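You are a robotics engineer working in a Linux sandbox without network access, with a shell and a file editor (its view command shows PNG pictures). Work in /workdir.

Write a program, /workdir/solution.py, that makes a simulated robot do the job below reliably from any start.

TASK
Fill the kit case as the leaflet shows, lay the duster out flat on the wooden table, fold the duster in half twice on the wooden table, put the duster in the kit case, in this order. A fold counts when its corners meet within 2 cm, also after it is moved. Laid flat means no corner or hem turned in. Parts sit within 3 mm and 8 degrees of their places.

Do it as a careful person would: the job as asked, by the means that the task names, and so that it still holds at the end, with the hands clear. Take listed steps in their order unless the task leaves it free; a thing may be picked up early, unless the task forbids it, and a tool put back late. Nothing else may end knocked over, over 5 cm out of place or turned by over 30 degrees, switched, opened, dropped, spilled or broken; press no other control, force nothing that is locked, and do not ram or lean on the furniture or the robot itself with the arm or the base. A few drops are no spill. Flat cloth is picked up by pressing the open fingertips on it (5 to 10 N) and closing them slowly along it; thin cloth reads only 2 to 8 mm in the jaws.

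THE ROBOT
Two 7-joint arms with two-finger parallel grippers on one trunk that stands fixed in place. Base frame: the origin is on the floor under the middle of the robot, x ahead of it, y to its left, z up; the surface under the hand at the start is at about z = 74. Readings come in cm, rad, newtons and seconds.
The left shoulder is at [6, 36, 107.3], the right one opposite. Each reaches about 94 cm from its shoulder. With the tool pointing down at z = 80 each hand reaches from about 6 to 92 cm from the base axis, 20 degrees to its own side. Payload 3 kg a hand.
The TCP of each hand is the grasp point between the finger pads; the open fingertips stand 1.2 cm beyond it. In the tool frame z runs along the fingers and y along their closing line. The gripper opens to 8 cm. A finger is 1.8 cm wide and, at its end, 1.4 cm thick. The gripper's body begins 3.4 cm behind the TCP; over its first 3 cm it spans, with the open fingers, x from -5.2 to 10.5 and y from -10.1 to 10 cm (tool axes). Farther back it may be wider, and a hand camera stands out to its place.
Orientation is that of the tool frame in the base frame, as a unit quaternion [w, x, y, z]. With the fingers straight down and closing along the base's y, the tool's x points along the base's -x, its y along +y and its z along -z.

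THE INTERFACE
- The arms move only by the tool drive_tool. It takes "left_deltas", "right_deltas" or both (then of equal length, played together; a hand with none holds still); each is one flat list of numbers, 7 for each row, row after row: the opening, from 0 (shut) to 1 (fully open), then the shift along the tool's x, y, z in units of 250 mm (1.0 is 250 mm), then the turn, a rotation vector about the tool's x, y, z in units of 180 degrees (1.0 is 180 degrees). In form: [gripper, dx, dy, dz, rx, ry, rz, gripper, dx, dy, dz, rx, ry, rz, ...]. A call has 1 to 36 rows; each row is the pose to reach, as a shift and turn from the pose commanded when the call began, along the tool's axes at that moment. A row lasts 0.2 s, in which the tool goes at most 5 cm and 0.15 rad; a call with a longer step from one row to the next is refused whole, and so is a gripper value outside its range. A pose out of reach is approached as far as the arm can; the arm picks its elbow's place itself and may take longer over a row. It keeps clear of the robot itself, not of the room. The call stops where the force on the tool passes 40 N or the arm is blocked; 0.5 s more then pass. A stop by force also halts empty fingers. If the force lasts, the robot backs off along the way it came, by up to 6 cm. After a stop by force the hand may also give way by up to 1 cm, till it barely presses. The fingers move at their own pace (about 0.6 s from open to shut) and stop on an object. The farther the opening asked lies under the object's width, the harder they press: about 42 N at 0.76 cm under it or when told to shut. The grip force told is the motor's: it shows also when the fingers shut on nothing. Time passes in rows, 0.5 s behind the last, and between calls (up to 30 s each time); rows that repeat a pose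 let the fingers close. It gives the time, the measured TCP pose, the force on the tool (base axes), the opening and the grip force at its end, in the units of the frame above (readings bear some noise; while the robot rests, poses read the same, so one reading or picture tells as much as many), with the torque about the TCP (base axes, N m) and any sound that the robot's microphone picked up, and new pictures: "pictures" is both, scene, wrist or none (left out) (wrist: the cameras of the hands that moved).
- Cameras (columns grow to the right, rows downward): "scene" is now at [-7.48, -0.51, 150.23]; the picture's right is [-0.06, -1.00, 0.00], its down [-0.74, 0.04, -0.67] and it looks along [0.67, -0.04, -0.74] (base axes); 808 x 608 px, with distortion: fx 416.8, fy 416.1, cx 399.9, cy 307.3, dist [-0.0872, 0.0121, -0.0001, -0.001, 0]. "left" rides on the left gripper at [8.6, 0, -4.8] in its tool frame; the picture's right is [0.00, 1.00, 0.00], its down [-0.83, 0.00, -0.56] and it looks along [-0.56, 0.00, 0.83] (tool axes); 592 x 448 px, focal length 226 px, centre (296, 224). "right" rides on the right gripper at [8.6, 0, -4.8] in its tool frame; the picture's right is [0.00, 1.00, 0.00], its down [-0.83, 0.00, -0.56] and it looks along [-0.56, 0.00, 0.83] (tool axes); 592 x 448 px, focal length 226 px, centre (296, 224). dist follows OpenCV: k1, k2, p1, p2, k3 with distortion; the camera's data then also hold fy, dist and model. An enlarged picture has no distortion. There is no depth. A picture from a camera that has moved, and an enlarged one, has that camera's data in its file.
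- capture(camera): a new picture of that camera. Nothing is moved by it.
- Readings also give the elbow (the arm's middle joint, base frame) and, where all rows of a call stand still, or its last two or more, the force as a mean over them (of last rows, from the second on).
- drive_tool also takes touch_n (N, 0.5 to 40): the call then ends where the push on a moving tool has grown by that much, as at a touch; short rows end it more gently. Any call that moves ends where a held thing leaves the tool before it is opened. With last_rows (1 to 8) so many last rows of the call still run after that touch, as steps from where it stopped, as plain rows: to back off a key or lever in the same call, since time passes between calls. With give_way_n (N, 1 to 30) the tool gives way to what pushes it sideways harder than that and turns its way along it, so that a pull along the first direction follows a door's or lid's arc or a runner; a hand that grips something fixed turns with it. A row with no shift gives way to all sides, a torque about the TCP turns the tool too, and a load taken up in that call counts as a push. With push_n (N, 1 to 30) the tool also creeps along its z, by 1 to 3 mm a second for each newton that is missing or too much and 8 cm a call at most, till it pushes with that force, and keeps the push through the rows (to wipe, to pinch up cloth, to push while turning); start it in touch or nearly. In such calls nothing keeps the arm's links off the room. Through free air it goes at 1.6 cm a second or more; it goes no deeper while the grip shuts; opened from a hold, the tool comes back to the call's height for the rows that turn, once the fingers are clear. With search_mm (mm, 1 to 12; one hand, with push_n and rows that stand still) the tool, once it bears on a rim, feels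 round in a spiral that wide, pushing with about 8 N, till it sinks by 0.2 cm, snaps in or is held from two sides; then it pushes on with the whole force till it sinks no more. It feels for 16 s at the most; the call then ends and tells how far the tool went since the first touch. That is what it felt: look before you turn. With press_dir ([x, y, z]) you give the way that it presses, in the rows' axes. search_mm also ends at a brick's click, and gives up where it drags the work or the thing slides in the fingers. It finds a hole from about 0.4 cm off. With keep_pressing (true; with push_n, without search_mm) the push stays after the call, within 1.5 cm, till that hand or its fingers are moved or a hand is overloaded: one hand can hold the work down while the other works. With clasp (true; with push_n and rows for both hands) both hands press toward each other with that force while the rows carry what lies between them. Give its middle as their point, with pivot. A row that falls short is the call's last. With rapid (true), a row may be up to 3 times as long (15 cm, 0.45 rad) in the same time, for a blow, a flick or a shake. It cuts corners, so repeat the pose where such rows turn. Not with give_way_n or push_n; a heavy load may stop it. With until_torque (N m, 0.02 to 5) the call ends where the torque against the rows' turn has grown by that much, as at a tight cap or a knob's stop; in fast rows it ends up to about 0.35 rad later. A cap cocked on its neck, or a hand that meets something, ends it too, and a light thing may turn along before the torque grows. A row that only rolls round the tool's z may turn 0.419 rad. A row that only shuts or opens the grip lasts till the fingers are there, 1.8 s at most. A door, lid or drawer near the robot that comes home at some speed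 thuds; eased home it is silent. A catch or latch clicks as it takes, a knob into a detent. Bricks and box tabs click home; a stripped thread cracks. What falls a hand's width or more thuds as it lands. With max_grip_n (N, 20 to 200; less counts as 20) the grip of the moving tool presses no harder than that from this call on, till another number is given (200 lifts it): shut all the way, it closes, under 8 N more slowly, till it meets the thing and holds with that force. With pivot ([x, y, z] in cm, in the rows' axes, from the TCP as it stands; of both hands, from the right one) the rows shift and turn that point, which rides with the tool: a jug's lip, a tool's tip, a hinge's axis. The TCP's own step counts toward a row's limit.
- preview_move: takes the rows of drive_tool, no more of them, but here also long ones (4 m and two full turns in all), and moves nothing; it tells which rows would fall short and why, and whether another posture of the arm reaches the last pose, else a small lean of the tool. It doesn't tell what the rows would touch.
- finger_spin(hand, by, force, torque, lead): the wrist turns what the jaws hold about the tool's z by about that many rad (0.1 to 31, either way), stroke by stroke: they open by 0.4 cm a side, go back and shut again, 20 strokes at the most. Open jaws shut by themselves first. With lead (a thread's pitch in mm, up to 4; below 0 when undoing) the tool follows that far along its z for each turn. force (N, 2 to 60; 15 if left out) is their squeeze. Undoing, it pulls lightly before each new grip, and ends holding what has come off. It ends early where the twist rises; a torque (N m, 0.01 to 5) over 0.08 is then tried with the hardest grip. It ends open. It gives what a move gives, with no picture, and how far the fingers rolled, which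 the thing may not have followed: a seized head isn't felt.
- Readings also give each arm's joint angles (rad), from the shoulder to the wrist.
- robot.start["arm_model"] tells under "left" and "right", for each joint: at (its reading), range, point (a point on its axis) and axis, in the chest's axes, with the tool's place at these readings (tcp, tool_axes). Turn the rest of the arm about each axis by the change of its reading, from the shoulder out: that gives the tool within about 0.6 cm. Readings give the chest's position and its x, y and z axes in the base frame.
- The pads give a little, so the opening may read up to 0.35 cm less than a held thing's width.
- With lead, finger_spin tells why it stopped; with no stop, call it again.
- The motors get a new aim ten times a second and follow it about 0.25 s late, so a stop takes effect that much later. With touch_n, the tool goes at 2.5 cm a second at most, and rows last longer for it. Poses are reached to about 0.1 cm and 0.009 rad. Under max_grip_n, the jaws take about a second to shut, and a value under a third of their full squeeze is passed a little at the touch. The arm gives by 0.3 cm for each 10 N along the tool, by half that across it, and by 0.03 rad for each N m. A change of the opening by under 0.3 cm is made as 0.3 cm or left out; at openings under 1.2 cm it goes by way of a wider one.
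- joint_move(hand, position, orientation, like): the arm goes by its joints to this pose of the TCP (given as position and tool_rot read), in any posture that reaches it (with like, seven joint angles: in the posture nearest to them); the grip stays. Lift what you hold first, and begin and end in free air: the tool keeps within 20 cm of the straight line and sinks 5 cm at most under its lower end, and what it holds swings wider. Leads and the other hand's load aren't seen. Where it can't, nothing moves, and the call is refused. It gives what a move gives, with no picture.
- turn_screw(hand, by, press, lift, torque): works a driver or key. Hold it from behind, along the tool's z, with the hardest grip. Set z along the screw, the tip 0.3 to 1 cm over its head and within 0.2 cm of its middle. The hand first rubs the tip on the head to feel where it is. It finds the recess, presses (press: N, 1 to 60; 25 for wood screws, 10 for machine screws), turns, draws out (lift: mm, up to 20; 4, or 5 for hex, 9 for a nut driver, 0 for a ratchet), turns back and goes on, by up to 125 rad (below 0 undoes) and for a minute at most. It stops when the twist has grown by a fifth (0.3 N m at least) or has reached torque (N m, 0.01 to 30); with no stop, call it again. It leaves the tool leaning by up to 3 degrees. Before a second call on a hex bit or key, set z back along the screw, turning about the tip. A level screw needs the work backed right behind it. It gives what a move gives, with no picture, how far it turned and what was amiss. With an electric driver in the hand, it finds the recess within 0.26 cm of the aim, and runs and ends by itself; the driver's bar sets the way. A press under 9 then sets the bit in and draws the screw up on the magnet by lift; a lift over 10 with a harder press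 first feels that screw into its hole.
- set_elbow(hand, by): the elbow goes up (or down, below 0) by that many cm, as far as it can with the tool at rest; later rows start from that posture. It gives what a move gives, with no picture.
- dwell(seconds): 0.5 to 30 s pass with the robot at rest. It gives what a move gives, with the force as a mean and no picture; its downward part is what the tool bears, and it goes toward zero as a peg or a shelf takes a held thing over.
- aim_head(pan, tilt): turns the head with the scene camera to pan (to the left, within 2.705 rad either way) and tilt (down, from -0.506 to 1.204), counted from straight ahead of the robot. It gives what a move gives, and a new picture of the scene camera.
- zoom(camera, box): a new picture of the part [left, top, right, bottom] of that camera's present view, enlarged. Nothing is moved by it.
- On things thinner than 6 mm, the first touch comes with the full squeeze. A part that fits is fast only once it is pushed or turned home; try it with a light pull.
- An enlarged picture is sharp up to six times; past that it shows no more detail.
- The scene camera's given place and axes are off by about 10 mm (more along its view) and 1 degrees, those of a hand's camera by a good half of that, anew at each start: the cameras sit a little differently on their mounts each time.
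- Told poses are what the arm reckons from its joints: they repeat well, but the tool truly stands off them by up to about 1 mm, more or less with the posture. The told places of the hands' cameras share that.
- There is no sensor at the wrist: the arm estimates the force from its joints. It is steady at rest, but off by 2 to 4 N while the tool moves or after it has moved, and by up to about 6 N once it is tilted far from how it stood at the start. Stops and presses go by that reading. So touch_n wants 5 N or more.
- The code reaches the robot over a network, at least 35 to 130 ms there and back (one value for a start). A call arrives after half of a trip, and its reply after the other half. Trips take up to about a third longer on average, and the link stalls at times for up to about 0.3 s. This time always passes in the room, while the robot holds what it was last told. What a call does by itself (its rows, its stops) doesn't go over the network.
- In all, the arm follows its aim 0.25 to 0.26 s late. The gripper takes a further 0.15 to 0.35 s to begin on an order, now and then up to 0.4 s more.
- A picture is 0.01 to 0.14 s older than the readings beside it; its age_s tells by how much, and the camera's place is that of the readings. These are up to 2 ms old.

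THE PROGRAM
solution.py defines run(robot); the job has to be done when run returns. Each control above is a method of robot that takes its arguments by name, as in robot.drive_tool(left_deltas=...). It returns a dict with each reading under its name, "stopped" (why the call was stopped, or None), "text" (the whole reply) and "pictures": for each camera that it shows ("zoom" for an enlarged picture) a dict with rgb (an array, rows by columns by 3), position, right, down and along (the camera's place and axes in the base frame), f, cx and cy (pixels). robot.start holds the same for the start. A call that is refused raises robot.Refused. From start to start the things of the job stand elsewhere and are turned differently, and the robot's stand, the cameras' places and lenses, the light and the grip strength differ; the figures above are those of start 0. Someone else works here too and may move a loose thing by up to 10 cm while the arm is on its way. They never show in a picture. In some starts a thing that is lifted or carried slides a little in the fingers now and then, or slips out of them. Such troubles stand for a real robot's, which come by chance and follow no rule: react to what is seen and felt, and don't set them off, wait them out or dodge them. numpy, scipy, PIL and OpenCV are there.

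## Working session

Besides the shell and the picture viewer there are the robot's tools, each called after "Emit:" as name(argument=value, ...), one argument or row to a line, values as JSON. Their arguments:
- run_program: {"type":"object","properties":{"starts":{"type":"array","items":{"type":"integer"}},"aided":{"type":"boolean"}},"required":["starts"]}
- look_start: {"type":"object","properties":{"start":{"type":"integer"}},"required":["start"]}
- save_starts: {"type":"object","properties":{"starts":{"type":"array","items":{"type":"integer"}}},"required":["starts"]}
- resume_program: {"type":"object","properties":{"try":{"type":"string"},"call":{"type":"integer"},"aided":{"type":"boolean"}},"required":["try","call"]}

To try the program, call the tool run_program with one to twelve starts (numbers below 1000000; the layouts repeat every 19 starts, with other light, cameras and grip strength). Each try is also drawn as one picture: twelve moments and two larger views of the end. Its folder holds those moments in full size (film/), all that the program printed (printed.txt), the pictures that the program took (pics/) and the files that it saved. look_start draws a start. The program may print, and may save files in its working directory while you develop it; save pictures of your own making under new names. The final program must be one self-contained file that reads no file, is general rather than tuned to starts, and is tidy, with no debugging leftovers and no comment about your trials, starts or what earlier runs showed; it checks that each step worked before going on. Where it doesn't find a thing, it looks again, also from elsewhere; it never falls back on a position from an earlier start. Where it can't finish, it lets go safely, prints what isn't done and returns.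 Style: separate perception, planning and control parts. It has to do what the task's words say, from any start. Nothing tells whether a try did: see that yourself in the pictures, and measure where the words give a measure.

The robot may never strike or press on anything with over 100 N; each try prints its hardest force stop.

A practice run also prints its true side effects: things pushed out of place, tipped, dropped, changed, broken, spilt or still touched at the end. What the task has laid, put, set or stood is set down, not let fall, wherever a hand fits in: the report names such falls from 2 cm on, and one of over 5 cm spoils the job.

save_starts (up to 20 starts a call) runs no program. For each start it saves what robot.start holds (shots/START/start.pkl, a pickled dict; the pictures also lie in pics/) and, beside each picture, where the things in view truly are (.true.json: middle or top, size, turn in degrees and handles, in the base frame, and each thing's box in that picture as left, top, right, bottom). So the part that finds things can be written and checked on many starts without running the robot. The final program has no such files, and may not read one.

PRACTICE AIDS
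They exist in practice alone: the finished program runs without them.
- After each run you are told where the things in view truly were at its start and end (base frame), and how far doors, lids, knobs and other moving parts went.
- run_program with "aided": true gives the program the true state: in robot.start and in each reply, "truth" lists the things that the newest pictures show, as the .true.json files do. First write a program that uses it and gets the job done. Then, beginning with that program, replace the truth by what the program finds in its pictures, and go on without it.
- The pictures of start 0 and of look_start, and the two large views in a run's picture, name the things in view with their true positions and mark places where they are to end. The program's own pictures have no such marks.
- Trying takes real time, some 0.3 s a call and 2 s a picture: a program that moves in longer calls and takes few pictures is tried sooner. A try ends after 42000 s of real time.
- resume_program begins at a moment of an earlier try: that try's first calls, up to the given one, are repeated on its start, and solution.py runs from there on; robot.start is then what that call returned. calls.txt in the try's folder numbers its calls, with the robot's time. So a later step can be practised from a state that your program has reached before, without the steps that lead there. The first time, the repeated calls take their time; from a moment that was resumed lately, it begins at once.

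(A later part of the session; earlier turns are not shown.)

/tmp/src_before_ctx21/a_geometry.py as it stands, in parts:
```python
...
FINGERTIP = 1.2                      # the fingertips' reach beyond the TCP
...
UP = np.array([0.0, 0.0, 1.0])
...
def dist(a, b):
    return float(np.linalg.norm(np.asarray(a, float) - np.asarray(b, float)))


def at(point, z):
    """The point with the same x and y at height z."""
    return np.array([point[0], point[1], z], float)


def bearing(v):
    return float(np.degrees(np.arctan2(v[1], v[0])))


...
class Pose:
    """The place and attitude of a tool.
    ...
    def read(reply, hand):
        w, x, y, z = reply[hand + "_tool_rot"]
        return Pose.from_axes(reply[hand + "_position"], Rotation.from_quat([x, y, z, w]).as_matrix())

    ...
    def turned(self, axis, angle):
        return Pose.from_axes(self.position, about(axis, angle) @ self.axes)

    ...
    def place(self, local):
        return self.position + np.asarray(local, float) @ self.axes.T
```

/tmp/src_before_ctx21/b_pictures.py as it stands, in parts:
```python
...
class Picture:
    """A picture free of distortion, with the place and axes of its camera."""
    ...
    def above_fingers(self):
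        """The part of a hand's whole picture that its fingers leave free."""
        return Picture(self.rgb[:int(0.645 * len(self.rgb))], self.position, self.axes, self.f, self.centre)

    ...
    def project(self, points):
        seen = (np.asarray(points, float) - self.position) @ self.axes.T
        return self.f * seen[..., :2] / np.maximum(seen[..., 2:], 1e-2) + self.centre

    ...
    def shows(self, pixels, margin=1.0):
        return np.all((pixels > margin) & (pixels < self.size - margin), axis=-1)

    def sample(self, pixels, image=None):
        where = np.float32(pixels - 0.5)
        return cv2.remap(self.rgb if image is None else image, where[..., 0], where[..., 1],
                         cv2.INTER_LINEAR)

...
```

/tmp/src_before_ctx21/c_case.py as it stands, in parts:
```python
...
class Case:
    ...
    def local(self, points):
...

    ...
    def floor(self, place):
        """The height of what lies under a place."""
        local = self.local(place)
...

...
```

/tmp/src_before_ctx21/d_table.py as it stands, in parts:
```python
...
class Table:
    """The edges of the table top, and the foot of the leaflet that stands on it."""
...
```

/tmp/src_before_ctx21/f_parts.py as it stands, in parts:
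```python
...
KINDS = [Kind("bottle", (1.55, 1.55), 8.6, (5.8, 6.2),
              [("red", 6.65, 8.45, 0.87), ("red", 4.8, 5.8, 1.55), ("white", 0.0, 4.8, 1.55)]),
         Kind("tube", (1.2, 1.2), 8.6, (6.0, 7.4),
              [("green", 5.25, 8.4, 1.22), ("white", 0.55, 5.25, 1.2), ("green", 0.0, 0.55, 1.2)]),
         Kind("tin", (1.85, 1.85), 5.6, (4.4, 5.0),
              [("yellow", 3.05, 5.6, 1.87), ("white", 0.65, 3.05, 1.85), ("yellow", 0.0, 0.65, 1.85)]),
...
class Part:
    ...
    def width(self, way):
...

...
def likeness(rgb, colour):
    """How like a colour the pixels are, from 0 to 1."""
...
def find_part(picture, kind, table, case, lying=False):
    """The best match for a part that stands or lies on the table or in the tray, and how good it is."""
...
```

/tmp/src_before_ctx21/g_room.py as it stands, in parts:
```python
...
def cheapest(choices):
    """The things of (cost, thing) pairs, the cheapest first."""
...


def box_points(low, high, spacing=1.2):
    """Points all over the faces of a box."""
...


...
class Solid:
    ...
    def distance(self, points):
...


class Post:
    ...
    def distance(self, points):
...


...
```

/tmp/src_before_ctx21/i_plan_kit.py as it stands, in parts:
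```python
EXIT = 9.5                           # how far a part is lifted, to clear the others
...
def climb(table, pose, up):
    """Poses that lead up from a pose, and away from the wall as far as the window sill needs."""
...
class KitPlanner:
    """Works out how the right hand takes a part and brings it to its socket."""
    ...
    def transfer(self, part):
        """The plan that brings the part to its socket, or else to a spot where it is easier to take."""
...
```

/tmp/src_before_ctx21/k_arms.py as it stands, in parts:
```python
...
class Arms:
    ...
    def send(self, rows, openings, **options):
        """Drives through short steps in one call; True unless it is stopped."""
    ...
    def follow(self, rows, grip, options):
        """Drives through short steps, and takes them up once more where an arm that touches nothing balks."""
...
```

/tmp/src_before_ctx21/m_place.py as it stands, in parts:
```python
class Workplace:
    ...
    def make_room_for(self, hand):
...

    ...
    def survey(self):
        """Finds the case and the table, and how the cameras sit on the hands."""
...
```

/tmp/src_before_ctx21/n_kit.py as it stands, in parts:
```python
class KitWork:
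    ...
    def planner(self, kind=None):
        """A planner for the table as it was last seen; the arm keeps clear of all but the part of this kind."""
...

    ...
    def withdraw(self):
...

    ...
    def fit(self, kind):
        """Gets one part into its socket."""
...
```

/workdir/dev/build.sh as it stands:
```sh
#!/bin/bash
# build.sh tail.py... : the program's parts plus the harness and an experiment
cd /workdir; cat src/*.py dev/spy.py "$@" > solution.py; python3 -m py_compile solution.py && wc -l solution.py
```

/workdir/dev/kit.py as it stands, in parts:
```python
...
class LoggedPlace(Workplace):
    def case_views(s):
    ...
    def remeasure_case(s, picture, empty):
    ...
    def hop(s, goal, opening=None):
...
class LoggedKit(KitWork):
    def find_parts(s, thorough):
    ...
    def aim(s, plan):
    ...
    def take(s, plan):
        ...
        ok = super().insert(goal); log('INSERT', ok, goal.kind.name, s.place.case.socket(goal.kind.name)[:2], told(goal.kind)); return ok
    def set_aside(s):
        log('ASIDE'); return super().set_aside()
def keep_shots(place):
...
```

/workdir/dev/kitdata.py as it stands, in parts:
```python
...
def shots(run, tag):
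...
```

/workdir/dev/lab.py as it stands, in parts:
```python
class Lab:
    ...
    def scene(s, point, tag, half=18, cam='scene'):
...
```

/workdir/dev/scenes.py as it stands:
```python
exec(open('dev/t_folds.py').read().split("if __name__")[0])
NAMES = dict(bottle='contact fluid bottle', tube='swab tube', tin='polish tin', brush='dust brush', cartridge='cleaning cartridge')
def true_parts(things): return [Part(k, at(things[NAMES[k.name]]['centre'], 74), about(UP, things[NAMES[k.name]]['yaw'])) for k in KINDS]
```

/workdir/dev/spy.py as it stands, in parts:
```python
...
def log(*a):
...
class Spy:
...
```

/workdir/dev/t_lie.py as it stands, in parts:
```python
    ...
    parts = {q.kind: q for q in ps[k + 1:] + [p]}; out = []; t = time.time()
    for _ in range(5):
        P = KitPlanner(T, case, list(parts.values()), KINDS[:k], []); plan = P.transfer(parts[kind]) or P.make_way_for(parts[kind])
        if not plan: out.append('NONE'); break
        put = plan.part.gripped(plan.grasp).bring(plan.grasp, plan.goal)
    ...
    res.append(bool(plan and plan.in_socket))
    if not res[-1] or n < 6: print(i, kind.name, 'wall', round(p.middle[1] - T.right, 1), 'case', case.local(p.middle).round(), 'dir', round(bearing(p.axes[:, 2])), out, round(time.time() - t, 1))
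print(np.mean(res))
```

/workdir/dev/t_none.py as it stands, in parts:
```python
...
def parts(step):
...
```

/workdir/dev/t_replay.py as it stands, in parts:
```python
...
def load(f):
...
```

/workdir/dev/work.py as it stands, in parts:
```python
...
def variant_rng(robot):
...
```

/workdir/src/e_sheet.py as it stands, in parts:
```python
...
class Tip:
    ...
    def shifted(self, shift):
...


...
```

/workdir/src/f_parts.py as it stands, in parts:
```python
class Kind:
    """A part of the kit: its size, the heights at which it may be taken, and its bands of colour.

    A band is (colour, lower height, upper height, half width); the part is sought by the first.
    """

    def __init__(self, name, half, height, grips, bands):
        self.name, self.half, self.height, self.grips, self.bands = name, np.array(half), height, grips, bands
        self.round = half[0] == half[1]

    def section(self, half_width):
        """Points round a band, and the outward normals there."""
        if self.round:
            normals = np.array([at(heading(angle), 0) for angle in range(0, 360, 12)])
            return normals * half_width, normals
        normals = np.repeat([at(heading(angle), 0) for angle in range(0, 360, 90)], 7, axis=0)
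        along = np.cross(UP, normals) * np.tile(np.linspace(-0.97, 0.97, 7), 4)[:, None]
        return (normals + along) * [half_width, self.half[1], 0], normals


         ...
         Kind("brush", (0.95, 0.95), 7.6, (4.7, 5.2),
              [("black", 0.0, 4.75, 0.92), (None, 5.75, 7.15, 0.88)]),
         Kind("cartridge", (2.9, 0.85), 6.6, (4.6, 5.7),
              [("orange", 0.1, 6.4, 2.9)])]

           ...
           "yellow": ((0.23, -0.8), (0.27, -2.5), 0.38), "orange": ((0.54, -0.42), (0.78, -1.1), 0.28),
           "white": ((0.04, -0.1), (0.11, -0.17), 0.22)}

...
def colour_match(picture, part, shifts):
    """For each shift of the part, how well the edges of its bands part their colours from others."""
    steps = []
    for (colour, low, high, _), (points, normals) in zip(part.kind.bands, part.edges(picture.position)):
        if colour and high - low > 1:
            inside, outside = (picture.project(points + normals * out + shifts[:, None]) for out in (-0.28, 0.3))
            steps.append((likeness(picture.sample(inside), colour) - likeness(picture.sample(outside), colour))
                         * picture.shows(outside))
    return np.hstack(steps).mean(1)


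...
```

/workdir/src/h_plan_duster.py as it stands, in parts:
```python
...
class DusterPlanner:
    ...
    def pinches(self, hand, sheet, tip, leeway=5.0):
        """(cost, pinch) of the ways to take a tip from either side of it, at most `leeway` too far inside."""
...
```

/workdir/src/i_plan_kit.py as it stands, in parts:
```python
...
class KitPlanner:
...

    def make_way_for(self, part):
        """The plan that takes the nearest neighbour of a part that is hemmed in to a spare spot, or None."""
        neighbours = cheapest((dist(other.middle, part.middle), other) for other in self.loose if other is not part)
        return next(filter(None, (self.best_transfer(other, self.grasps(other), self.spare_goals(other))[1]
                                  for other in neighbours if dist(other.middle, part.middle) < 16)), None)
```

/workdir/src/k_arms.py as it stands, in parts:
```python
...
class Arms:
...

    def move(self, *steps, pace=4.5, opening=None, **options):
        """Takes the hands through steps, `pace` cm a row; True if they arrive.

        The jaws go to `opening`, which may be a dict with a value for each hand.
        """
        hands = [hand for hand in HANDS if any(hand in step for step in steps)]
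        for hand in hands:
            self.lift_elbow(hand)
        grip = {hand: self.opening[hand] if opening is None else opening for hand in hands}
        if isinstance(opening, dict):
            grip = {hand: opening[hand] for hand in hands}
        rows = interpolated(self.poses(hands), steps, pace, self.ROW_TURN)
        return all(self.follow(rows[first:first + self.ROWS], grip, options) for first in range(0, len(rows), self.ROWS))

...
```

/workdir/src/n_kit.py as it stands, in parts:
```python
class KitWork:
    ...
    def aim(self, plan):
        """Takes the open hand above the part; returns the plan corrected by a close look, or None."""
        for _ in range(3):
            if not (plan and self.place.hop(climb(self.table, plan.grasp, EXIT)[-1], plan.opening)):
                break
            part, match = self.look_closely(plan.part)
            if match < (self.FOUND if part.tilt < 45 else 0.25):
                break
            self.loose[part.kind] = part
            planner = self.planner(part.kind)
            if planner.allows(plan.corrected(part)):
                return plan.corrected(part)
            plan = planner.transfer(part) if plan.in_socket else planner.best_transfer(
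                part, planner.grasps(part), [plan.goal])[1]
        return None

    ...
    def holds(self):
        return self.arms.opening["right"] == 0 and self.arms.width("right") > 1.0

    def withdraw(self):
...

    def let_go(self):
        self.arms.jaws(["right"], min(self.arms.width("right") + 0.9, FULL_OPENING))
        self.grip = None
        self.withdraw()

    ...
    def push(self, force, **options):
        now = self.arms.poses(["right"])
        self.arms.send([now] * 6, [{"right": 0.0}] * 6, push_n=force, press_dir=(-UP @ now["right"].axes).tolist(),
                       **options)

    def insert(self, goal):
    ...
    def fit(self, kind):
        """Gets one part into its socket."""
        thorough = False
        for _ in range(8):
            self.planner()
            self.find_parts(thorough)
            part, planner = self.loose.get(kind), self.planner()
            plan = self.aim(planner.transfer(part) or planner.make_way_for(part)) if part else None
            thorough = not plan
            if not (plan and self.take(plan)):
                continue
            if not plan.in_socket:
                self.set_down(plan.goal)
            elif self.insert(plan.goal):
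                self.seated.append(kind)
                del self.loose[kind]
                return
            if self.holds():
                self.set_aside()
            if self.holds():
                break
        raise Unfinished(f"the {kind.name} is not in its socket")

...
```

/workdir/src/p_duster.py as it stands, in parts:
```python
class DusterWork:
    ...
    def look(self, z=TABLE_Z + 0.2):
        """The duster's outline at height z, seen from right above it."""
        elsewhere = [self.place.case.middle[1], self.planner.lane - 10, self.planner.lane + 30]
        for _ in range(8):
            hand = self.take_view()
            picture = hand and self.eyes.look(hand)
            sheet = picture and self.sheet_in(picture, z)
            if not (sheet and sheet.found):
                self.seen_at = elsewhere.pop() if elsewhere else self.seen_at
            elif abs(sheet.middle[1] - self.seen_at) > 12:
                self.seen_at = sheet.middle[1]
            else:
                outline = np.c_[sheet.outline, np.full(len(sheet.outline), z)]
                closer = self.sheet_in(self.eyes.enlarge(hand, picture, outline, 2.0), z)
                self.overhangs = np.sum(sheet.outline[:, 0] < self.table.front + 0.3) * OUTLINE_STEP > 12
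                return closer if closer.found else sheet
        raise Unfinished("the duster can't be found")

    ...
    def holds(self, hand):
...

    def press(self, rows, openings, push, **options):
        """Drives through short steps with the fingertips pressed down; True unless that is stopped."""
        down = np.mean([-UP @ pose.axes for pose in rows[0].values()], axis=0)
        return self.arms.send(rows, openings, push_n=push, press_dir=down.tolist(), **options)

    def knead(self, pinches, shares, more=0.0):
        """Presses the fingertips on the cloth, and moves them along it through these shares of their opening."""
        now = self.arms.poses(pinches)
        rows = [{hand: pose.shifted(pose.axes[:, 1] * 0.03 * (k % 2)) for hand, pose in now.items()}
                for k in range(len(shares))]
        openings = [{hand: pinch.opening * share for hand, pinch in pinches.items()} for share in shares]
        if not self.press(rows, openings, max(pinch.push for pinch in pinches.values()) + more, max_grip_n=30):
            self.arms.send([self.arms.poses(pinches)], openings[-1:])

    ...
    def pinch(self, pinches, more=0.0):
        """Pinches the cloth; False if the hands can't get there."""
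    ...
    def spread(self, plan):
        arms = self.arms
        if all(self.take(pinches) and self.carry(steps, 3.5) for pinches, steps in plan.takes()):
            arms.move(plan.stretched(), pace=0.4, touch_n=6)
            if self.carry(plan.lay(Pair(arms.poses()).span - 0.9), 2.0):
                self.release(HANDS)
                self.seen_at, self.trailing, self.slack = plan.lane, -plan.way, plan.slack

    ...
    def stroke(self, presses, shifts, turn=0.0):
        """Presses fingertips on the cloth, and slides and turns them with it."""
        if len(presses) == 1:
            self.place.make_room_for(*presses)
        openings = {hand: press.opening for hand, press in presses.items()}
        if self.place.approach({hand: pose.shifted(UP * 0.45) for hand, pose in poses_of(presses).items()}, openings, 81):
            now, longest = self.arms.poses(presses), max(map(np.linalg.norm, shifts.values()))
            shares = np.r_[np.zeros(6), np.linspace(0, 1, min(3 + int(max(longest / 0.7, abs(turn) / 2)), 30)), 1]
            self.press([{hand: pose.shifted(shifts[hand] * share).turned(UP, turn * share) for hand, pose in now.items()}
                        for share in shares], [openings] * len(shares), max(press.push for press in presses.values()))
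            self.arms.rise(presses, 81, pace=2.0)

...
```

View /workdir/v/a.png

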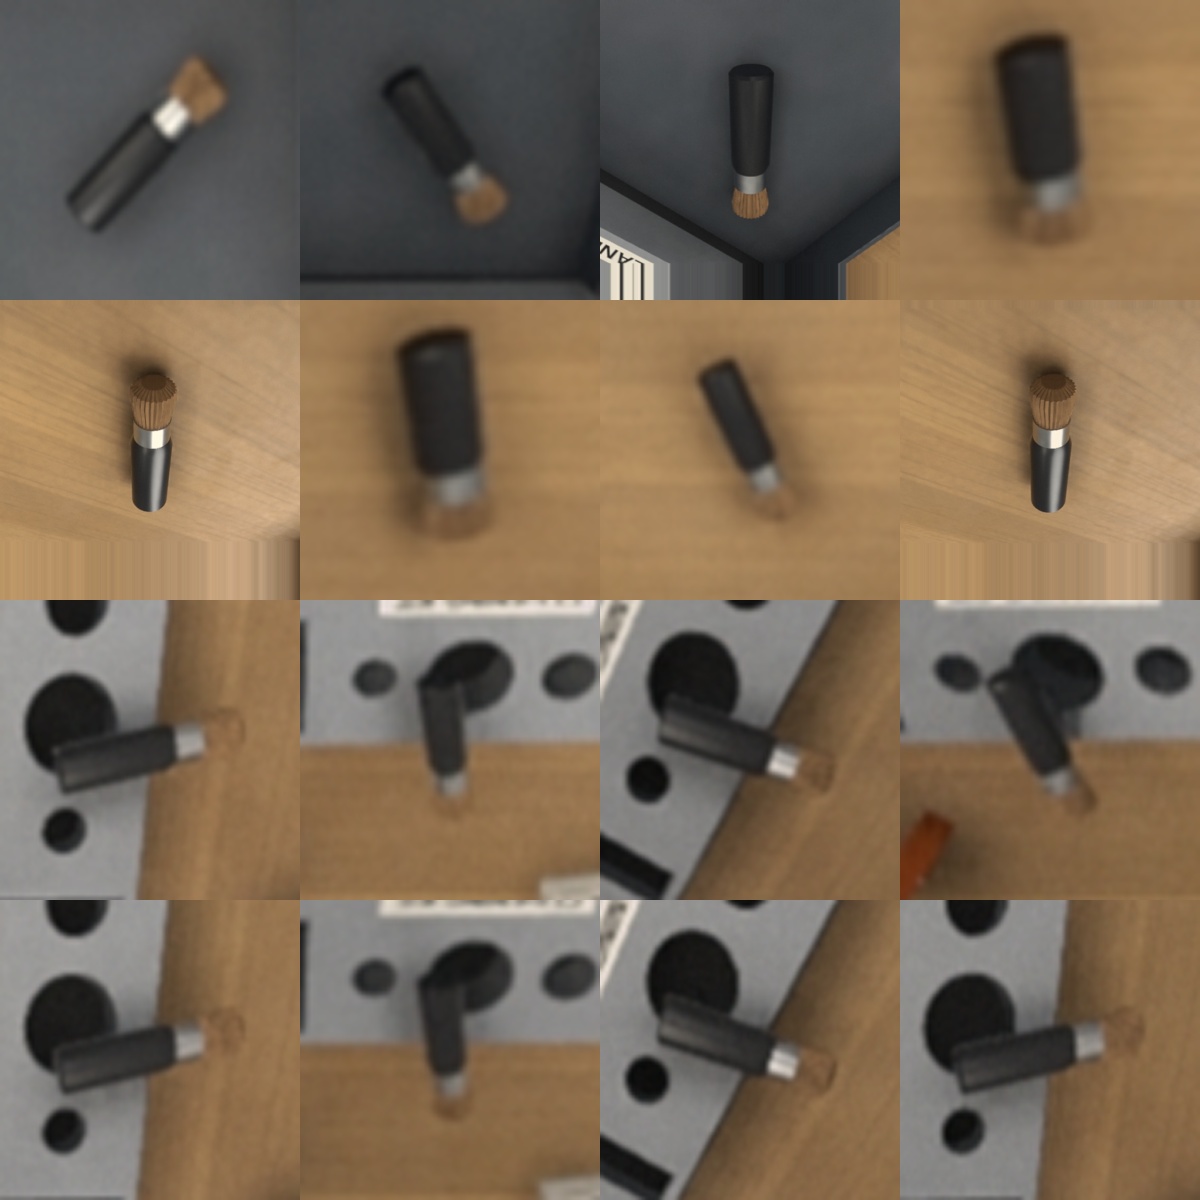

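```bash
cd /workdir && cat > dev/t_brush.py <<'E'
import glob, pickle
for f in sorted(glob.glob('/workdir/src/*.py')): exec(open(f).read())
def pic(d): return Picture(np.float32(d['rgb']), d['position'], d['axes'], d['f'], d['centre'])
ims=[]
for run,tilt,tags,most in (('077_start191',90,('over',),4),('077_start191',0,('close','over'),0),('077_start190',0,('close','held'),2),('050_start114',0,('close','held'),2),('052_start5',90,('close','over'),4),('052_start8',90,('close','over'),4),('052_start12',90,('close','over'),4)):
    D=pickle.load(open(f'runs/{run}/shots.pkl','rb')); n=0
    for s in D['shots']:
        t=s['truth'].get('cleaning cartridge')
        if t and abs(t['tilt']-tilt)<20 and s['tag'] in tags and s['kind'] in (None,'cartridge'):
            p=pic(s['picture']); c=p.project(t['centre']); r=p.f*6/dist(p.position,t['centre'])
            if p.shows(c,5) and n<most:
                n+=1; ims.append(cv2.resize(cv2.getRectSubPix(s['picture']['rgb'],(int(2*r),int(2*r)),tuple(map(float,c))),(300,300),interpolation=cv2.INTER_CUBIC)); print(run,s['tag'],t['centre'],t['yaw'],round(r))
while len(ims)%4: ims.append(ims[0]*0)
cv2.imwrite('v/a.png',np.vstack([np.hstack(ims[i:i+4]) for i in range(0,len(ims),4)])[...,::-1])
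E
python3 dev/t_brush.py
```

```text
077_start191 over [54.3, -66.9, 74.8] -100.0 29
077_start191 over [54.3, -66.9, 74.8] -100.0 32
077_start191 over [54.3, -66.9, 74.8] -100.0 29
077_start191 over [54.3, -66.9, 74.8] -100.0 32
077_start190 close [83.7, -44.5, 77.3] -151.0 261
077_start190 held [66.2, -42.7, 85.9] 179.0 121
050_start114 close [83.7, -44.5, 77.3] -151.0 262
050_start114 held [66.1, -42.6, 85.8] 179.0 119
052_start12 over [45.8, -23.8, 74.8] -178.0 28
052_start12 over [45.8, -23.8, 74.8] -178.0 28
052_start12 over [45.8, -23.8, 74.8] -178.0 34
052_start12 over [45.8, -23.8, 74.8] -178.0 33
```

View /workdir/v/a.png

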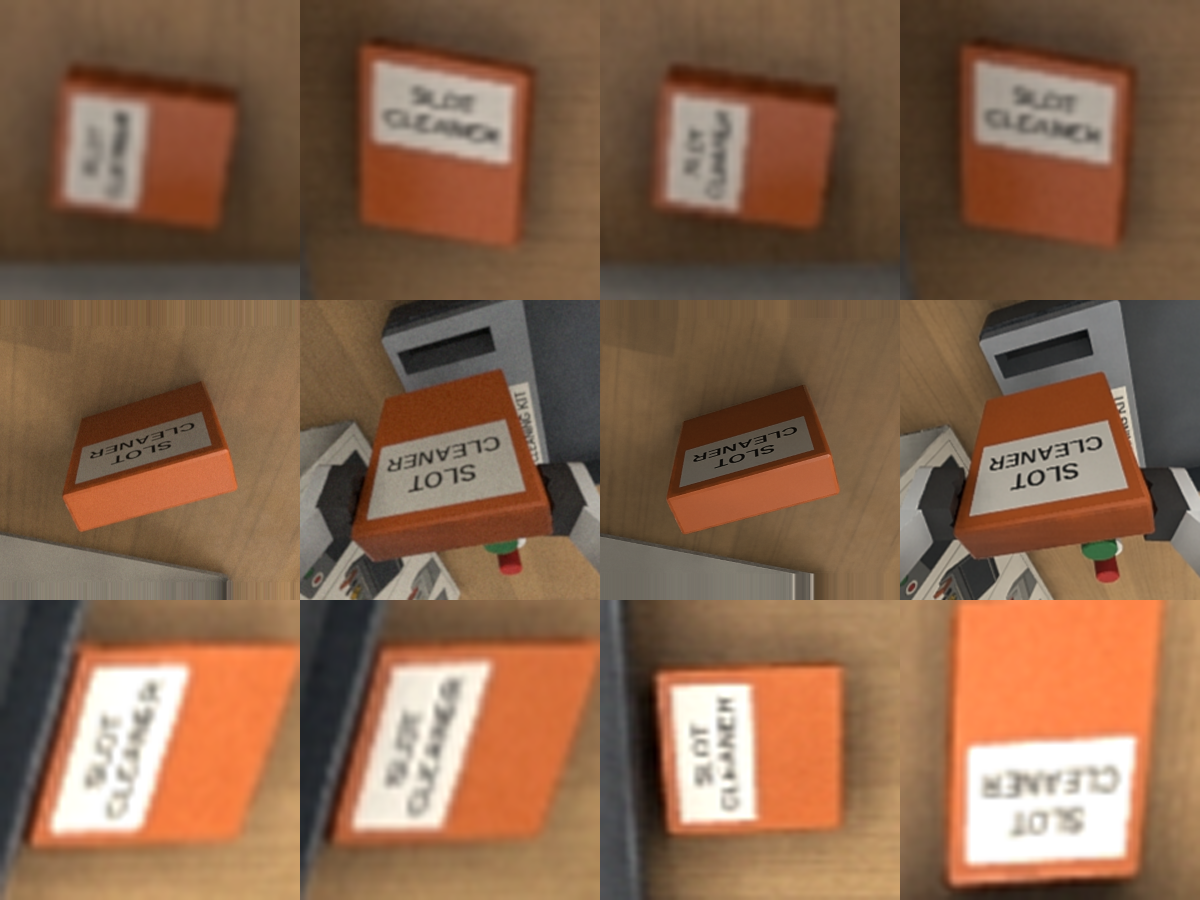

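```bash
cd /workdir && python3 - <<'E'
exec(open('dev/scenes.py').read())
for i in range(19):
    T, case, things = scene(i); d = things['duster']
    print(i, case.local(d['centre']).round(), np.round(d['size']), 'min y of corners', case.local(np.array(d['own_corners']))[:,1].min().round(), 'parts', [(case.local(p.foot)[0].round().astype(int).item(), round(p.foot[1]-T.right)) for p in true_parts(things)])
E
```

```text
Traceback (most recent call last):
  File "<stdin>", line 4, in <module>
KeyError: 'size'
```

```bash
cd /workdir && python3 - <<'E'
exec(open('dev/scenes.py').read())
for i in range(19):
    T, case, things = scene(i); d = things['duster']
    if i == 0: print(d)
    print(i, case.local(d['centre']).round(), [np.round(d[k]).tolist() for k in d if 'size' in k or 'extent' in k], 'min y of corners', case.local(np.array(d['own_corners']))[:,1].min().round(), 'parts', [(case.local(p.foot)[0].round().astype(int).item(), round(p.foot[1]-T.right)) for p in true_parts(things)])
E
```

```text
{'name': 'duster', 'centre': [63.3, 26.4, 76.1], 'corners': [[51.3, 28.1, 74.8], [65.8, 17.2, 75.7], [71.8, 19.9, 74.3], [66.7, 36.3, 76.2]], 'top_z': 80.1, 'own_corners': [[58.1, 19.7, 74.2], [51.3, 28.1, 74.8], [67.1, 22.5, 79.4], [64.8, 20.5, 74.1]], 'lies_open': 0.21, 'box': [412, 0, 579, 184]}
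0 [ 8. 60.] [] min y of corners 54.0 parts [(-4, 7), (14, 13), (-13, 7), (9, 10), (29, 19)]
1 [ 8. 63.] [] min y of corners 58.0 parts [(6, 12), (-2, 6), (-10, 7), (-3, 11), (8, 7)]
2 [ 4. 53.] [] min y of corners 46.0 parts [(-5, 12), (20, 8), (27, 17), (8, 7), (-4, 4)]
3 [ 1. 55.] [] min y of corners 47.0 parts [(4, 7), (-2, 15), (32, 27), (-3, 9), (-12, 6)]
4 [ 9. 54.] [] min y of corners 46.0 parts [(-4, 7), (16, 10), (-11, 7), (-4, 14), (24, 8)]
5 [10. 65.] [] min y of corners 58.0 parts [(-7, 4), (-12, 11), (30, 11), (-1, 9), (19, 7)]
6 [ 9. 62.] [] min y of corners 58.0 parts [(21, 5), (-7, 6), (5, 7), (0, 14), (21, 16)]
7 [12. 64.] [] min y of corners 52.0 parts [(23, 25), (19, 14), (19, 7), (0, 13), (3, 5)]
8 [12. 55.] [] min y of corners 45.0 parts [(11, 6), (19, 9), (25, 23), (-2, 11), (-12, 12)]
9 [ 2. 62.] [] min y of corners 54.0 parts [(24, 5), (20, 16), (21, 23), (11, 15), (-6, 8)]
10 [ 1. 64.] [] min y of corners 56.0 parts [(15, 11), (8, 15), (-14, 6), (13, 6), (-13, 14)]
11 [13. 64.] [] min y of corners 58.0 parts [(-5, 12), (-14, 15), (8, 5), (12, 11), (24, 18)]
12 [ 4. 54.] [] min y of corners 42.0 parts [(6, 11), (-5, 14), (26, 23), (1, 9), (13, 14)]
13 [ 7. 64.] [] min y of corners 60.0 parts [(6, 9), (-8, 4), (16, 9), (-5, 13), (21, 20)]
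14 [ 8. 60.] [] min y of corners 53.0 parts [(24, 17), (-12, 11), (6, 6), (-2, 10), (21, 4)]
15 [ 9. 61.] [] min y of corners 53.0 parts [(25, 22), (19, 24), (6, 6), (-2, 12), (-12, 12)]
16 [12. 59.] [] min y of corners 53.0 parts [(24, 18), (-14, 15), (-6, 11), (8, 10), (14, 12)]
17 [ 3. 55.] [] min y of corners 45.0 parts [(29, 15), (-12, 14), (-12, 5), (4, 15), (20, 12)]
18 [12. 64.] [] min y of corners 59.0 parts [(-10, 6), (-5, 11), (6, 13), (12, 7), (-17, 7)]
```

```bash
cd /workdir && cat > dev/sub.py <<'E'
def sub(path, old, new):
    s = open(path).read()
    assert s.count(old) == 1, (s.count(old), path, old)
    open(path, 'w').write(s.replace(old, new))
E
python3 - <<'E'
exec(open('dev/sub.py').read())
F, I, N, K, P = ('src/' + n + '.py' for n in ('f_parts', 'i_plan_kit', 'n_kit', 'k_arms', 'p_duster'))
sub(F, '''    A band is (colour, lower height, upper height, half width); the part is sought by the first.
    """

    def __init__(self, name, half, height, grips, bands):
        self.name, self.half, self.height, self.grips, self.bands = name, np.array(half), height, grips, bands
        self.round = half[0] == half[1]''', '''    A band is (colour, lower height, upper height, half width); the part is sought by the first.
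    Where the bands don't tell its ends apart when it lies, marks (colour, height) do.
    """

    def __init__(self, name, half, height, grips, bands, marks=()):
        self.name, self.half, self.height, self.grips = name, np.array(half), height, grips
        self.bands, self.marks, self.round = bands, marks, half[0] == half[1]''')
sub(F, '''(None, 5.75, 7.15, 0.88)]),''', '''(None, 5.75, 7.15, 0.88)], [("white", 5.25), ("brown", 6.6)]),''')
sub(F, '''[("orange", 0.1, 6.4, 2.9)])]''', '''[("orange", 0.1, 6.4, 2.9)], [("white", 4.8), ("orange", 1.6)])]''')
sub(F, '''"white": ((0.04, -0.1), (0.11, -0.17), 0.22)}''', '''"white": ((0.04, -0.1), (0.11, -0.17), 0.22), "brown": ((0.22, -0.33), (0.4, -0.55), 0.22)}''')
sub(F, '''    return np.hstack(steps).mean(1)
''', '''    marks = [likeness(picture.sample(picture.project(
        part.place([0, 0, height]) + UP * 0.8 * part.kind.half[1] + shifts[:, None])), colour)
        for colour, height in part.kind.marks if part.tilt > 45]
    return np.hstack(steps).mean(1) * (0.6 + 0.4 * np.hstack(marks).mean(1) if marks else 1)
''')
sub(I, '''    def make_way_for(self, part):''', '''    def can_slide(self, part, shift):
        """Whether a lying part meets nothing and stays on its floor when it is shifted."""
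        obstacles, points = self.obstacles(part.kind), part.place(
            box_points([*-part.kind.half, 0], [*part.kind.half, part.kind.height]))
        start, *later = (min(obstacle.distance(points + shift * share) for obstacle in obstacles)
                         for share in np.linspace(0, 1, 6))
        return (min(later) > min(start, 0.3) - 0.15 and self.table.holds(points + shift, 0.5).all()
                and self.case.floor(part.middle + shift) == self.case.floor(part.middle))

    def stroke(self, part, site, shift):
        """The pose from which shut fingertips best press on a site of the part and slide by `shift`, or None."""
        obstacles = self.obstacles(part.kind)
        poses = [Pose(site, yaw, pitch) for yaw in range(0, 360, 15) for pitch in (0, -12, -22, -30, 15, 30)]
        poses = [pose.shifted(site - pose.place([-0.9 * np.sign(pose.angles[1]), 0, FINGERTIP])) for pose in poses]
        cost, pose = min(((abs(pose.angles[1]) / 15 + self.cost(obstacles, pose, 0.0)
                           + self.cost(obstacles, pose.shifted(shift), 0.0), pose) for pose in poses),
                         key=lambda choice: choice[0])
        return pose if cost < np.inf else None

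    def nudge(self, part):
        """(pose, shift) of a stroke that draws a lying part toward the nearest spot where it can be taken, or None.

        Across its axis a round part rolls: half as far as the fingertips go, and only a little at a time.
        """
        kind, axis, aside = part.kind, part.axes[:, 2], np.cross(UP, part.axes[:, 2])
        for along, across in cheapest((np.hypot(along, across * (2.5 if kind.round else 1)), (along, across))
                                      for along in (0, -4, 4, -7, 7, -11, 11, -15, 15)
                                      for across in (0, -2, 2, -4, 4, -7, 7))[1:]:
            shift = axis * along + aside * across
            if self.can_slide(part, shift) and self.transfer(part.shifted(shift)):
                site = part.place([0, 0, 3.0]) + UP * kind.half[1]
                if kind.round and across:
                    site, shift = site - aside * np.sign(across) * 0.4, (shift + aside * across) * 1.2 / abs(across)
                pose = self.stroke(part, site, shift)
                if pose:
                    return pose, shift
        return None

    def make_way_for(self, part):''')
sub(K, '''    def move(self, *steps''', '''    def press(self, rows, openings, push, **options):
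        """Drives through short steps with the fingertips pressed down; True unless that is stopped."""
        down = np.mean([-UP @ pose.axes for pose in rows[0].values()], axis=0)
        return self.send(rows, openings, push_n=push, press_dir=down.tolist(), **options)

    def move(self, *steps''')
sub(P, '''    def press(self, rows, openings, push, **options):
        """Drives through short steps with the fingertips pressed down; True unless that is stopped."""
        down = np.mean([-UP @ pose.axes for pose in rows[0].values()], axis=0)
        return self.arms.send(rows, openings, push_n=push, press_dir=down.tolist(), **options)

''', '')
sub(P, '''        if not self.press(rows, openings, max(pinch.push for pinch in pinches.values()) + more, max_grip_n=30):
''', '''        push = max(pinch.push for pinch in pinches.values()) + more
        if not self.arms.press(rows, openings, push, max_grip_n=30):
''')
sub(P, '''            self.press([{hand: pose.shifted(shifts[hand] * share).turned(UP, turn * share) for hand, pose in now.items()}
                        for share in shares], [openings] * len(shares), max(press.push for press in presses.values()))
''', '''            rows = [{hand: pose.shifted(shifts[hand] * share).turned(UP, turn * share) for hand, pose in now.items()}
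                    for share in shares]
            self.arms.press(rows, [openings] * len(rows), max(press.push for press in presses.values()))
''')
sub(N, '''        now = self.arms.poses(["right"])
        self.arms.send([now] * 6, [{"right": 0.0}] * 6, push_n=force, press_dir=(-UP @ now["right"].axes).tolist(),
                       **options)
''', '''        self.arms.press([self.arms.poses(["right"])] * 6, [{"right": 0.0}] * 6, force, **options)
''')
sub(N, '''        return self.arms.opening["right"] == 0 and self.arms.width("right") > 1.0
''', '''        arms = self.arms
        return arms.opening["right"] == 0 and arms.width("right") > 1.0 and "left the tool" not in (arms.stopped or "")
''')
sub(N, '''    def let_go(self):''', '''    def nudge(self, press, shift):
        """Presses the shut fingertips on a lying part, and draws it along."""
        way = climb(self.table, press, EXIT)[::-1]
        if self.place.hop(way[0], 0.0) and self.follow(way, pace=2.0):
            self.follow([press.shifted(UP * -1.0)], pace=0.4, touch_n=6)
            now = self.arms.pose("right")
            if dist(now.position, press.position) < 0.7:
                shares = np.r_[0, 0, np.linspace(0, 1, 5 + int(np.linalg.norm(shift) / 0.6)), 1]
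                self.arms.press([{"right": now.shifted(shift * share)} for share in shares],
                                [{"right": 0.0}] * len(shares), 6)
            self.withdraw()

    def let_go(self):''')
sub(N, '(self.FOUND if part.tilt < 45 else 0.25)', '(self.FOUND if part.tilt < 45 else 0.2)')
sub(N, '''        for _ in range(8):
            self.planner()''', '''        for _ in range(20):
            self.planner()''')
sub(N, '''            plan = self.aim(planner.transfer(part) or planner.make_way_for(part)) if part else None
            thorough = not plan
''', '''            plan = part and planner.transfer(part)
            stroke = part and not plan and part.tilt > 45 and planner.nudge(part)
            if stroke:
                self.nudge(*stroke)
                continue
            plan = part and self.aim(plan or planner.make_way_for(part))
            thorough = not plan
''')
sub('dev/t_lie.py', '''    for _ in range(5):
        P = KitPlanner(T, case, list(parts.values()), KINDS[:k], []); plan = P.transfer(parts[kind]) or P.make_way_for(parts[kind])
''', '''    for _ in range(14):
        P = KitPlanner(T, case, list(parts.values()), KINDS[:k], []); plan = P.transfer(parts[kind]); q = parts[kind]
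        stroke = not plan and q.tilt > 45 and P.nudge(q)
        if stroke:
            a = q.axes[:, 2]; sh = stroke[1]; parts[kind] = q.shifted((sh + a * (a @ sh)) / 2 if kind.round else sh); out.append(f'N{sh[:2].round()}p{stroke[0].angles[1]:.0f}'); continue
        plan = plan or P.make_way_for(parts[kind])
''')
sub('dev/t_lie.py', "if not res[-1] or n < 6: print(", "if not res[-1] or 'N[' in str(out): print(")
sub('dev/kit.py', '''    def set_aside(s):''', '''    def nudge(s, press, shift):
        log('NUDGE', press.position, press.angles, shift); return super().nudge(press, shift)
    def set_aside(s):''')
E
(timeout 560 python3 -u dev/t_lie.py 1 70 > /tmp/lie1.txt 2>&1 &) ; timeout 560 python3 -u dev/t_lie.py 2 70 > /tmp/lie2.txt 2>&1; cat /tmp/lie1.txt /tmp/lie2.txt | cut -c1-230
```

```text
13 tin wall 15.0 case [ 10. -14.] dir -162 ['N[-4. -1.]p0', 'tin_ p-20>-20', 'tin* p-20>70', 'tin p-8>-8'] 6.8
0 cartridge wall 19.5 case [ 29. -10.] dir 6 ['N[ 0. -4.]p-12', 'car_ p-20>-20', 'car* p-20>70', 'car p0>0'] 2.0
5 bottle wall 13.2 case [ -2. -16.] dir -162 ['N[4. 1.]p15', 'bot_ p0>0', 'bot* p44>-46', 'bot p0>0'] 6.9
3 tin wall 29.3 case [21. -0.] dir 150 ['N[ 3. -2.]p0', 'tin_ p0>0', 'tin* p-20>70', 'tin p-8>-8'] 4.2
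9 brush wall 14.7 case [ 10. -15.] dir -174 ['N[-4. -0.]p0', 'bru* p-20>70', 'bru p0>0'] 3.1
16 cartridge wall 8.7 case [ 20. -21.] dir 174 ['N[0. 2.]p-12', 'car* p-20>70', 'car p0>0'] 1.3
3 cartridge wall 7.2 case [ -7. -22.] dir -6 ['N[0. 4.]p-12', 'car_ p20>20', 'car* p-20>70', 'car p0>0'] 2.5
1 tube wall 6.0 case [  1. -23.] dir -18 ['bru* p0>0', 'N[-4.  4.]p-12', 'N[-1.  3.]p0', 'N[-3.  4.]p0', 'N[1. 2.]p15', 'N[-4.  1.]p15', 'tub* p-20>70', 'tub p0>0'] 22.9
3 bottle wall 14.6 case [ 10. -15.] dir -162 ['N[-4. -1.]p15', 'bot_ p20>20', 'bot* p-20>70', 'bot p0>0'] 4.4
7 tube wall 32.3 case [20.  3.] dir 102 ['N[-2. 11.]p15', 'tub* p44>-46', 'tub p0>0'] 4.6
18 tube wall 10.7 case [  2. -19.] dir 78 ['N[-1. -4.]p-22', 'tub_ p0>0', 'tub* p-20>70', 'tub p0>0'] 4.0
5 bottle wall 12.2 case [ -5. -17.] dir -150 ['N[ 3. -1.]p30', 'N[3. 2.]p30', 'bot_ p44>43', 'bot* p44>-46', 'bot p0>0'] 8.2
10 tin wall 3.9 case [-11. -25.] dir -162 ['N[0. 3.]p-30', 'N[2. 3.]p-22', 'N[4. 1.]p-12', 'tin_ p20>19', 'tin* p-20>70', 'tin p-8>-8'] 6.9
1.0
9 cartridge wall 14.0 case [  4. -15.] dir -174 ['N[ 0. -2.]p0', 'car* p-20>70', 'car p0>0'] 1.4
11 tin wall 6.5 case [ 15. -23.] dir 30 ['N[3. 2.]p-12', 'tin_ p20>20', 'tin* p-20>70', 'tin p-8>-8'] 4.3
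9 bottle wall 6.8 case [ 22. -23.] dir -30 ['N[1. 2.]p-12', 'N[1. 2.]p0', 'N[3. 1.]p15', 'bot_ p20>20', 'bot* p44>-46', 'bot p0>0'] 7.6
12 cartridge wall 13.4 case [  7. -16.] dir -174 ['N[ 0. -2.]p0', 'car* p-20>70', 'car p0>0'] 1.5
3 cartridge wall 6.0 case [  1. -23.] dir -174 ['N[-0.  4.]p-12', 'car_ p32>32', 'car* p-20>70', 'car p0>0'] 1.9
6 tin wall 7.4 case [  4. -22.] dir -150 ['N[3. 2.]p-12', 'tin_ p32>32', 'tin* p-20>70', 'tin p-8>-8'] 4.0
17 brush wall 25.7 case [ 4. -4.] dir 102 ['N[-1.  4.]p0', 'bru_ p32>31', 'bru* p-20>70', 'bru p10>10'] 7.0
7 cartridge wall 4.5 case [  6. -25.] dir -162 ['N[-2.  7.]p-22', 'car_ p0>0', 'car* p-20>70', 'car p0>0'] 2.5
2 tube wall 30.5 case [21.  1.] dir -30 ['N[-0. -3.]p-12', 'N[ 1. -3.]p-30', 'N[-1. -2.]p-12', 'tub_ p0>0', 'tub* p44>-46', 'tub p0>0'] 9.9
13 tube wall 10.9 case [ -2. -18.] dir -138 ['N[3. 3.]p30', 'tub_ p32>31', 'tub* p44>-46', 'tub p0>0'] 7.1
16 brush wall 7.0 case [ 11. -22.] dir 90 ['car* p0>0', 'N[ 2. -0.]p-12', 'N[ 2. -0.]p-12', 'bru* p44>-47', 'bru p0>0'] 12.7
15 cartridge wall 8.6 case [-13. -21.] dir 150 ['N[1. 2.]p30', 'car_ p0>0', 'car* p-20>70', 'car p0>0'] 1.6
4 bottle wall 6.4 case [ -3. -23.] dir -78 ['bru* p-8>-8', 'tin* p-22>-22', 'NONE'] 19.6
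0 brush wall 15.1 case [ 12. -14.] dir -174 ['N[4. 0.]p0', 'bru_ p0>0', 'bru* p-20>70', 'bru p0>0'] 4.3
2 cartridge wall 14.6 case [ -0. -15.] dir 6 ['N[ 0. -4.]p0', 'car_ p20>20', 'car* p-20>70', 'car p0>0'] 2.2
11 tin wall 4.1 case [  9. -25.] dir -42 ['N[-8.  7.]p-30', 'tin_ p0>0', 'tin* p-20>70', 'tin p-8>-8'] 8.7
11 tin wall 5.1 case [ 11. -24.] dir -150 ['N[7. 1.]p-22', 'N[3. 2.]p-12', 'tin_ p20>20', 'tin* p-20>70', 'tin p-8>-8'] 6.3
4 tin wall 6.6 case [ -1. -23.] dir -54 ['N[2. 1.]p-12', 'N[2. 1.]p-12', 'tin_ p32>31', 'tin* p-20>70', 'tin p-8>-8'] 5.6
10 cartridge wall 9.6 case [ 12. -20.] dir 162 ['N[1. 2.]p0', 'car_ p0>0', 'car* p-20>70', 'car p0>0'] 2.0
0.9857142857142858
```

```bash
cd /workdir && cat > dev/t_marks.py <<'E'
import glob, pickle
for f in sorted(glob.glob('/workdir/src/*.py')): exec(open(f).read())
np.set_printoptions(precision=1, suppress=True, linewidth=200)
def pic(d): return Picture(np.float32(d['rgb']), d['position'], d['axes'], d['f'], d['centre'])
for run,name,kind in (('052_start4','dust brush',KINDS[3]),('052_start11','dust brush',KINDS[3]),('052_start12','cleaning cartridge',KINDS[4]),('077_start191','cleaning cartridge',KINDS[4])):
    D=pickle.load(open(f'runs/{run}/shots.pkl','rb')); n=0
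    L=D if 'table' in D else pickle.load(open('runs/067_start1/look01.pkl','rb')) if glob.glob('runs/067_start1/look01.pkl') else pickle.load(open(glob.glob('runs/06*_start1/look01.pkl')[-1],'rb'))
    T=Table.__new__(Table); vars(T).update(L['table']); case=Case(*L['case'])
    for s in D['shots']:
        t=s['truth'].get(name)
        if t and t['tilt']>45 and s['tag']=='over' and n<7:
            n+=1; p=pic(s['picture']).above_fingers(); out=[]
            for lying in (True,False):
                part,m=find_part(p,kind,T,case,lying); out.append((round(m,2), part and (part.middle-t['centre']).round(1).tolist(), part and lying and round(bearing(part.axes[:,2]))))
            print(run,t['yaw'],out)
E
python3 dev/t_marks.py
cat > dev/k3.py <<'E'
def run(robot):
    robot = Spy(robot)
    try:
        place = LoggedPlace(robot); place.survey(); log('SURVEY', robot.time); W = LoggedKit(place); arms = place.arms
        rng = variant_rng(robot); kind = KINDS[rng.choice([0, 1, 2, 3, 3, 4, 4])]
        place.make_room_for('right'); W.planner(); W.find_parts(False); P = W.planner(); part = W.loose[kind]
        plan = W.aim(P.transfer(part) or P.make_way_for(part))
        if plan and W.take(plan):
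            kind = plan.part.kind; others = [p.foot[:2] for k, p in W.loose.items() if k is not kind]
            spots = [np.array([place.case.middle[0] + x, place.table.right + y]) for x in np.arange(-8, 20, 2.) for y in (6, 7.5, 9)]
            spot = max(spots, key=lambda q: min(dist(q, o) for o in others) + rng.uniform(0, 2))
            way = at([-1 if spot[0] > place.case.middle[0] + 4 else 1, -.2], 0)
            for pitch in (-10, -20):
                if place.hop(Pose(at(spot - way[:2] * 5, 90), -90, pitch)): break
            p = arms.pose('right')
            arms.send([{'right': p.shifted(way * k * 1.0).turned([0, 1, 0], 4 * k * way[0])} for k in range(1, 7)], [{'right': 0}] * 4 + [{'right': 8}] * 2); W.grip = None
            log('DROPPED', kind.name, spot); W.fit(kind); print('done', robot.time)
        for p in place.case_views(): place.remeasure_case(p, []); break
    except Unfinished as e: print('unfinished', e)
    except Exception: log(traceback.format_exc()); print('crashed')
    keep_shots(place)
E
dev/build.sh dev/work.py dev/kit.py dev/k3.py
```

```text
052_start4 -50.0 [(0.45, [0.0, 0.1, -0.0], 41), (0.23, [0.2, -0.2, 2.8], False)]
052_start4 -50.0 [(0.64, [0.1, 0.0, -0.0], 40), (0.41, [-2.0, -1.9, 2.8], False)]
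052_start4 -60.0 [(0.2, [-18.8, -11.8, 0.0], -57), (0.24, [16.9, -46.8, 2.9], False)]
052_start4 -60.0 [(0.66, [0.0, -0.1, 0.0], 31), (0.31, [-2.6, -1.2, 2.9], False)]
052_start4 -60.0 [(0.22, [23.9, -47.7, 0.0], -107), (0.23, [16.9, -46.8, 2.9], False)]
052_start4 -60.0 [(0.66, [-0.2, -0.1, 0.0], 31), (0.31, [-20.6, -19.1, 2.9], False)]
052_start4 -60.0 [(0.24, [-6.0, -51.4, 0.0], -22), (0.24, [16.5, -46.3, 2.9], False)]
052_start11 102.0 [(0.22, [-32.7, 14.4, -4.0], 179), (0.25, [-30.9, -15.1, -1.1], False)]
052_start11 102.0 [(0.19, [-2.9, -1.9, 0.0], -150), (0.24, [-35.2, 3.2, -1.1], False)]
052_start11 102.0 [(0.32, [-34.5, -17.6, -4.0], -134), (0.38, [-31.5, -14.9, -1.1], False)]
052_start11 102.0 [(0.31, [-0.1, 0.0, 0.0], 10), (0.31, [-29.3, -16.6, -1.1], False)]
052_start11 102.0 [(0.22, [-33.9, 13.3, -4.0], -17), (0.17, [-34.9, 14.1, -1.1], False)]
052_start11 102.0 [(0.24, [-2.9, -1.6, 0.0], -154), (0.21, [-6.3, -26.9, -1.1], False)]
052_start11 102.0 [(0.26, [-0.7, -26.6, -4.0], -7), (0.31, [-3.5, -25.3, -1.1], False)]
052_start12 -178.0 [(0.26, [0.4, -0.9, 0.0], 0), (0.32, [-0.0, -2.7, 2.5], False)]
052_start12 -178.0 [(0.83, [-0.1, -0.0, 0.0], -88), (0.4, [-0.5, -1.5, 2.5], False)]
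052_start12 -178.0 [(0.25, [0.3, -0.1, 0.0], 85), (0.28, [-0.2, -2.7, 2.5], False)]
052_start12 -178.0 [(0.86, [-0.2, -0.1, 0.0], -88), (0.41, [-0.1, 2.0, 2.5], False)]
052_start12 -178.0 [(0.08, [17.6, -38.3, 0.0], 90), (0.11, [18.0, -37.3, 2.5], False)]
052_start12 -178.0 [(0.7, [0.2, 0.0, 0.0], -89), (0.54, [-2.0, 0.2, 2.5], False)]
052_start12 -178.0 [(0.86, [0.2, -0.1, 0.0], -89), (0.57, [-1.9, -0.4, 2.5], False)]
077_start191 -100.0 [(0.44, [0.0, 0.0, 0.0], 170), (0.51, [1.5, -0.1, 2.5], False)]
077_start191 -100.0 [(0.64, [0.1, -0.3, 0.0], 170), (0.41, [1.3, -0.2, 2.5], False)]
077_start191 -100.0 [(0.42, [-0.0, 0.0, 0.0], 171), (0.48, [1.5, -0.1, 2.5], False)]
077_start191 -100.0 [(0.65, [0.1, -0.3, 0.0], 170), (0.41, [1.3, -0.1, 2.5], False)]
077_start191 -100.0 [(0.55, [-0.3, 0.1, 0.0], 171), (0.37, [0.7, 1.9, 2.5], False)]
077_start191 -100.0 [(0.67, [-0.2, 0.2, 0.0], 172), (0.34, [-1.9, 3.5, 2.5], False)]
077_start191 -100.0 [(0.52, [-0.1, -0.1, 0.0], 170), (0.34, [1.5, -0.4, 2.5], False)]
2860 solution.py
```

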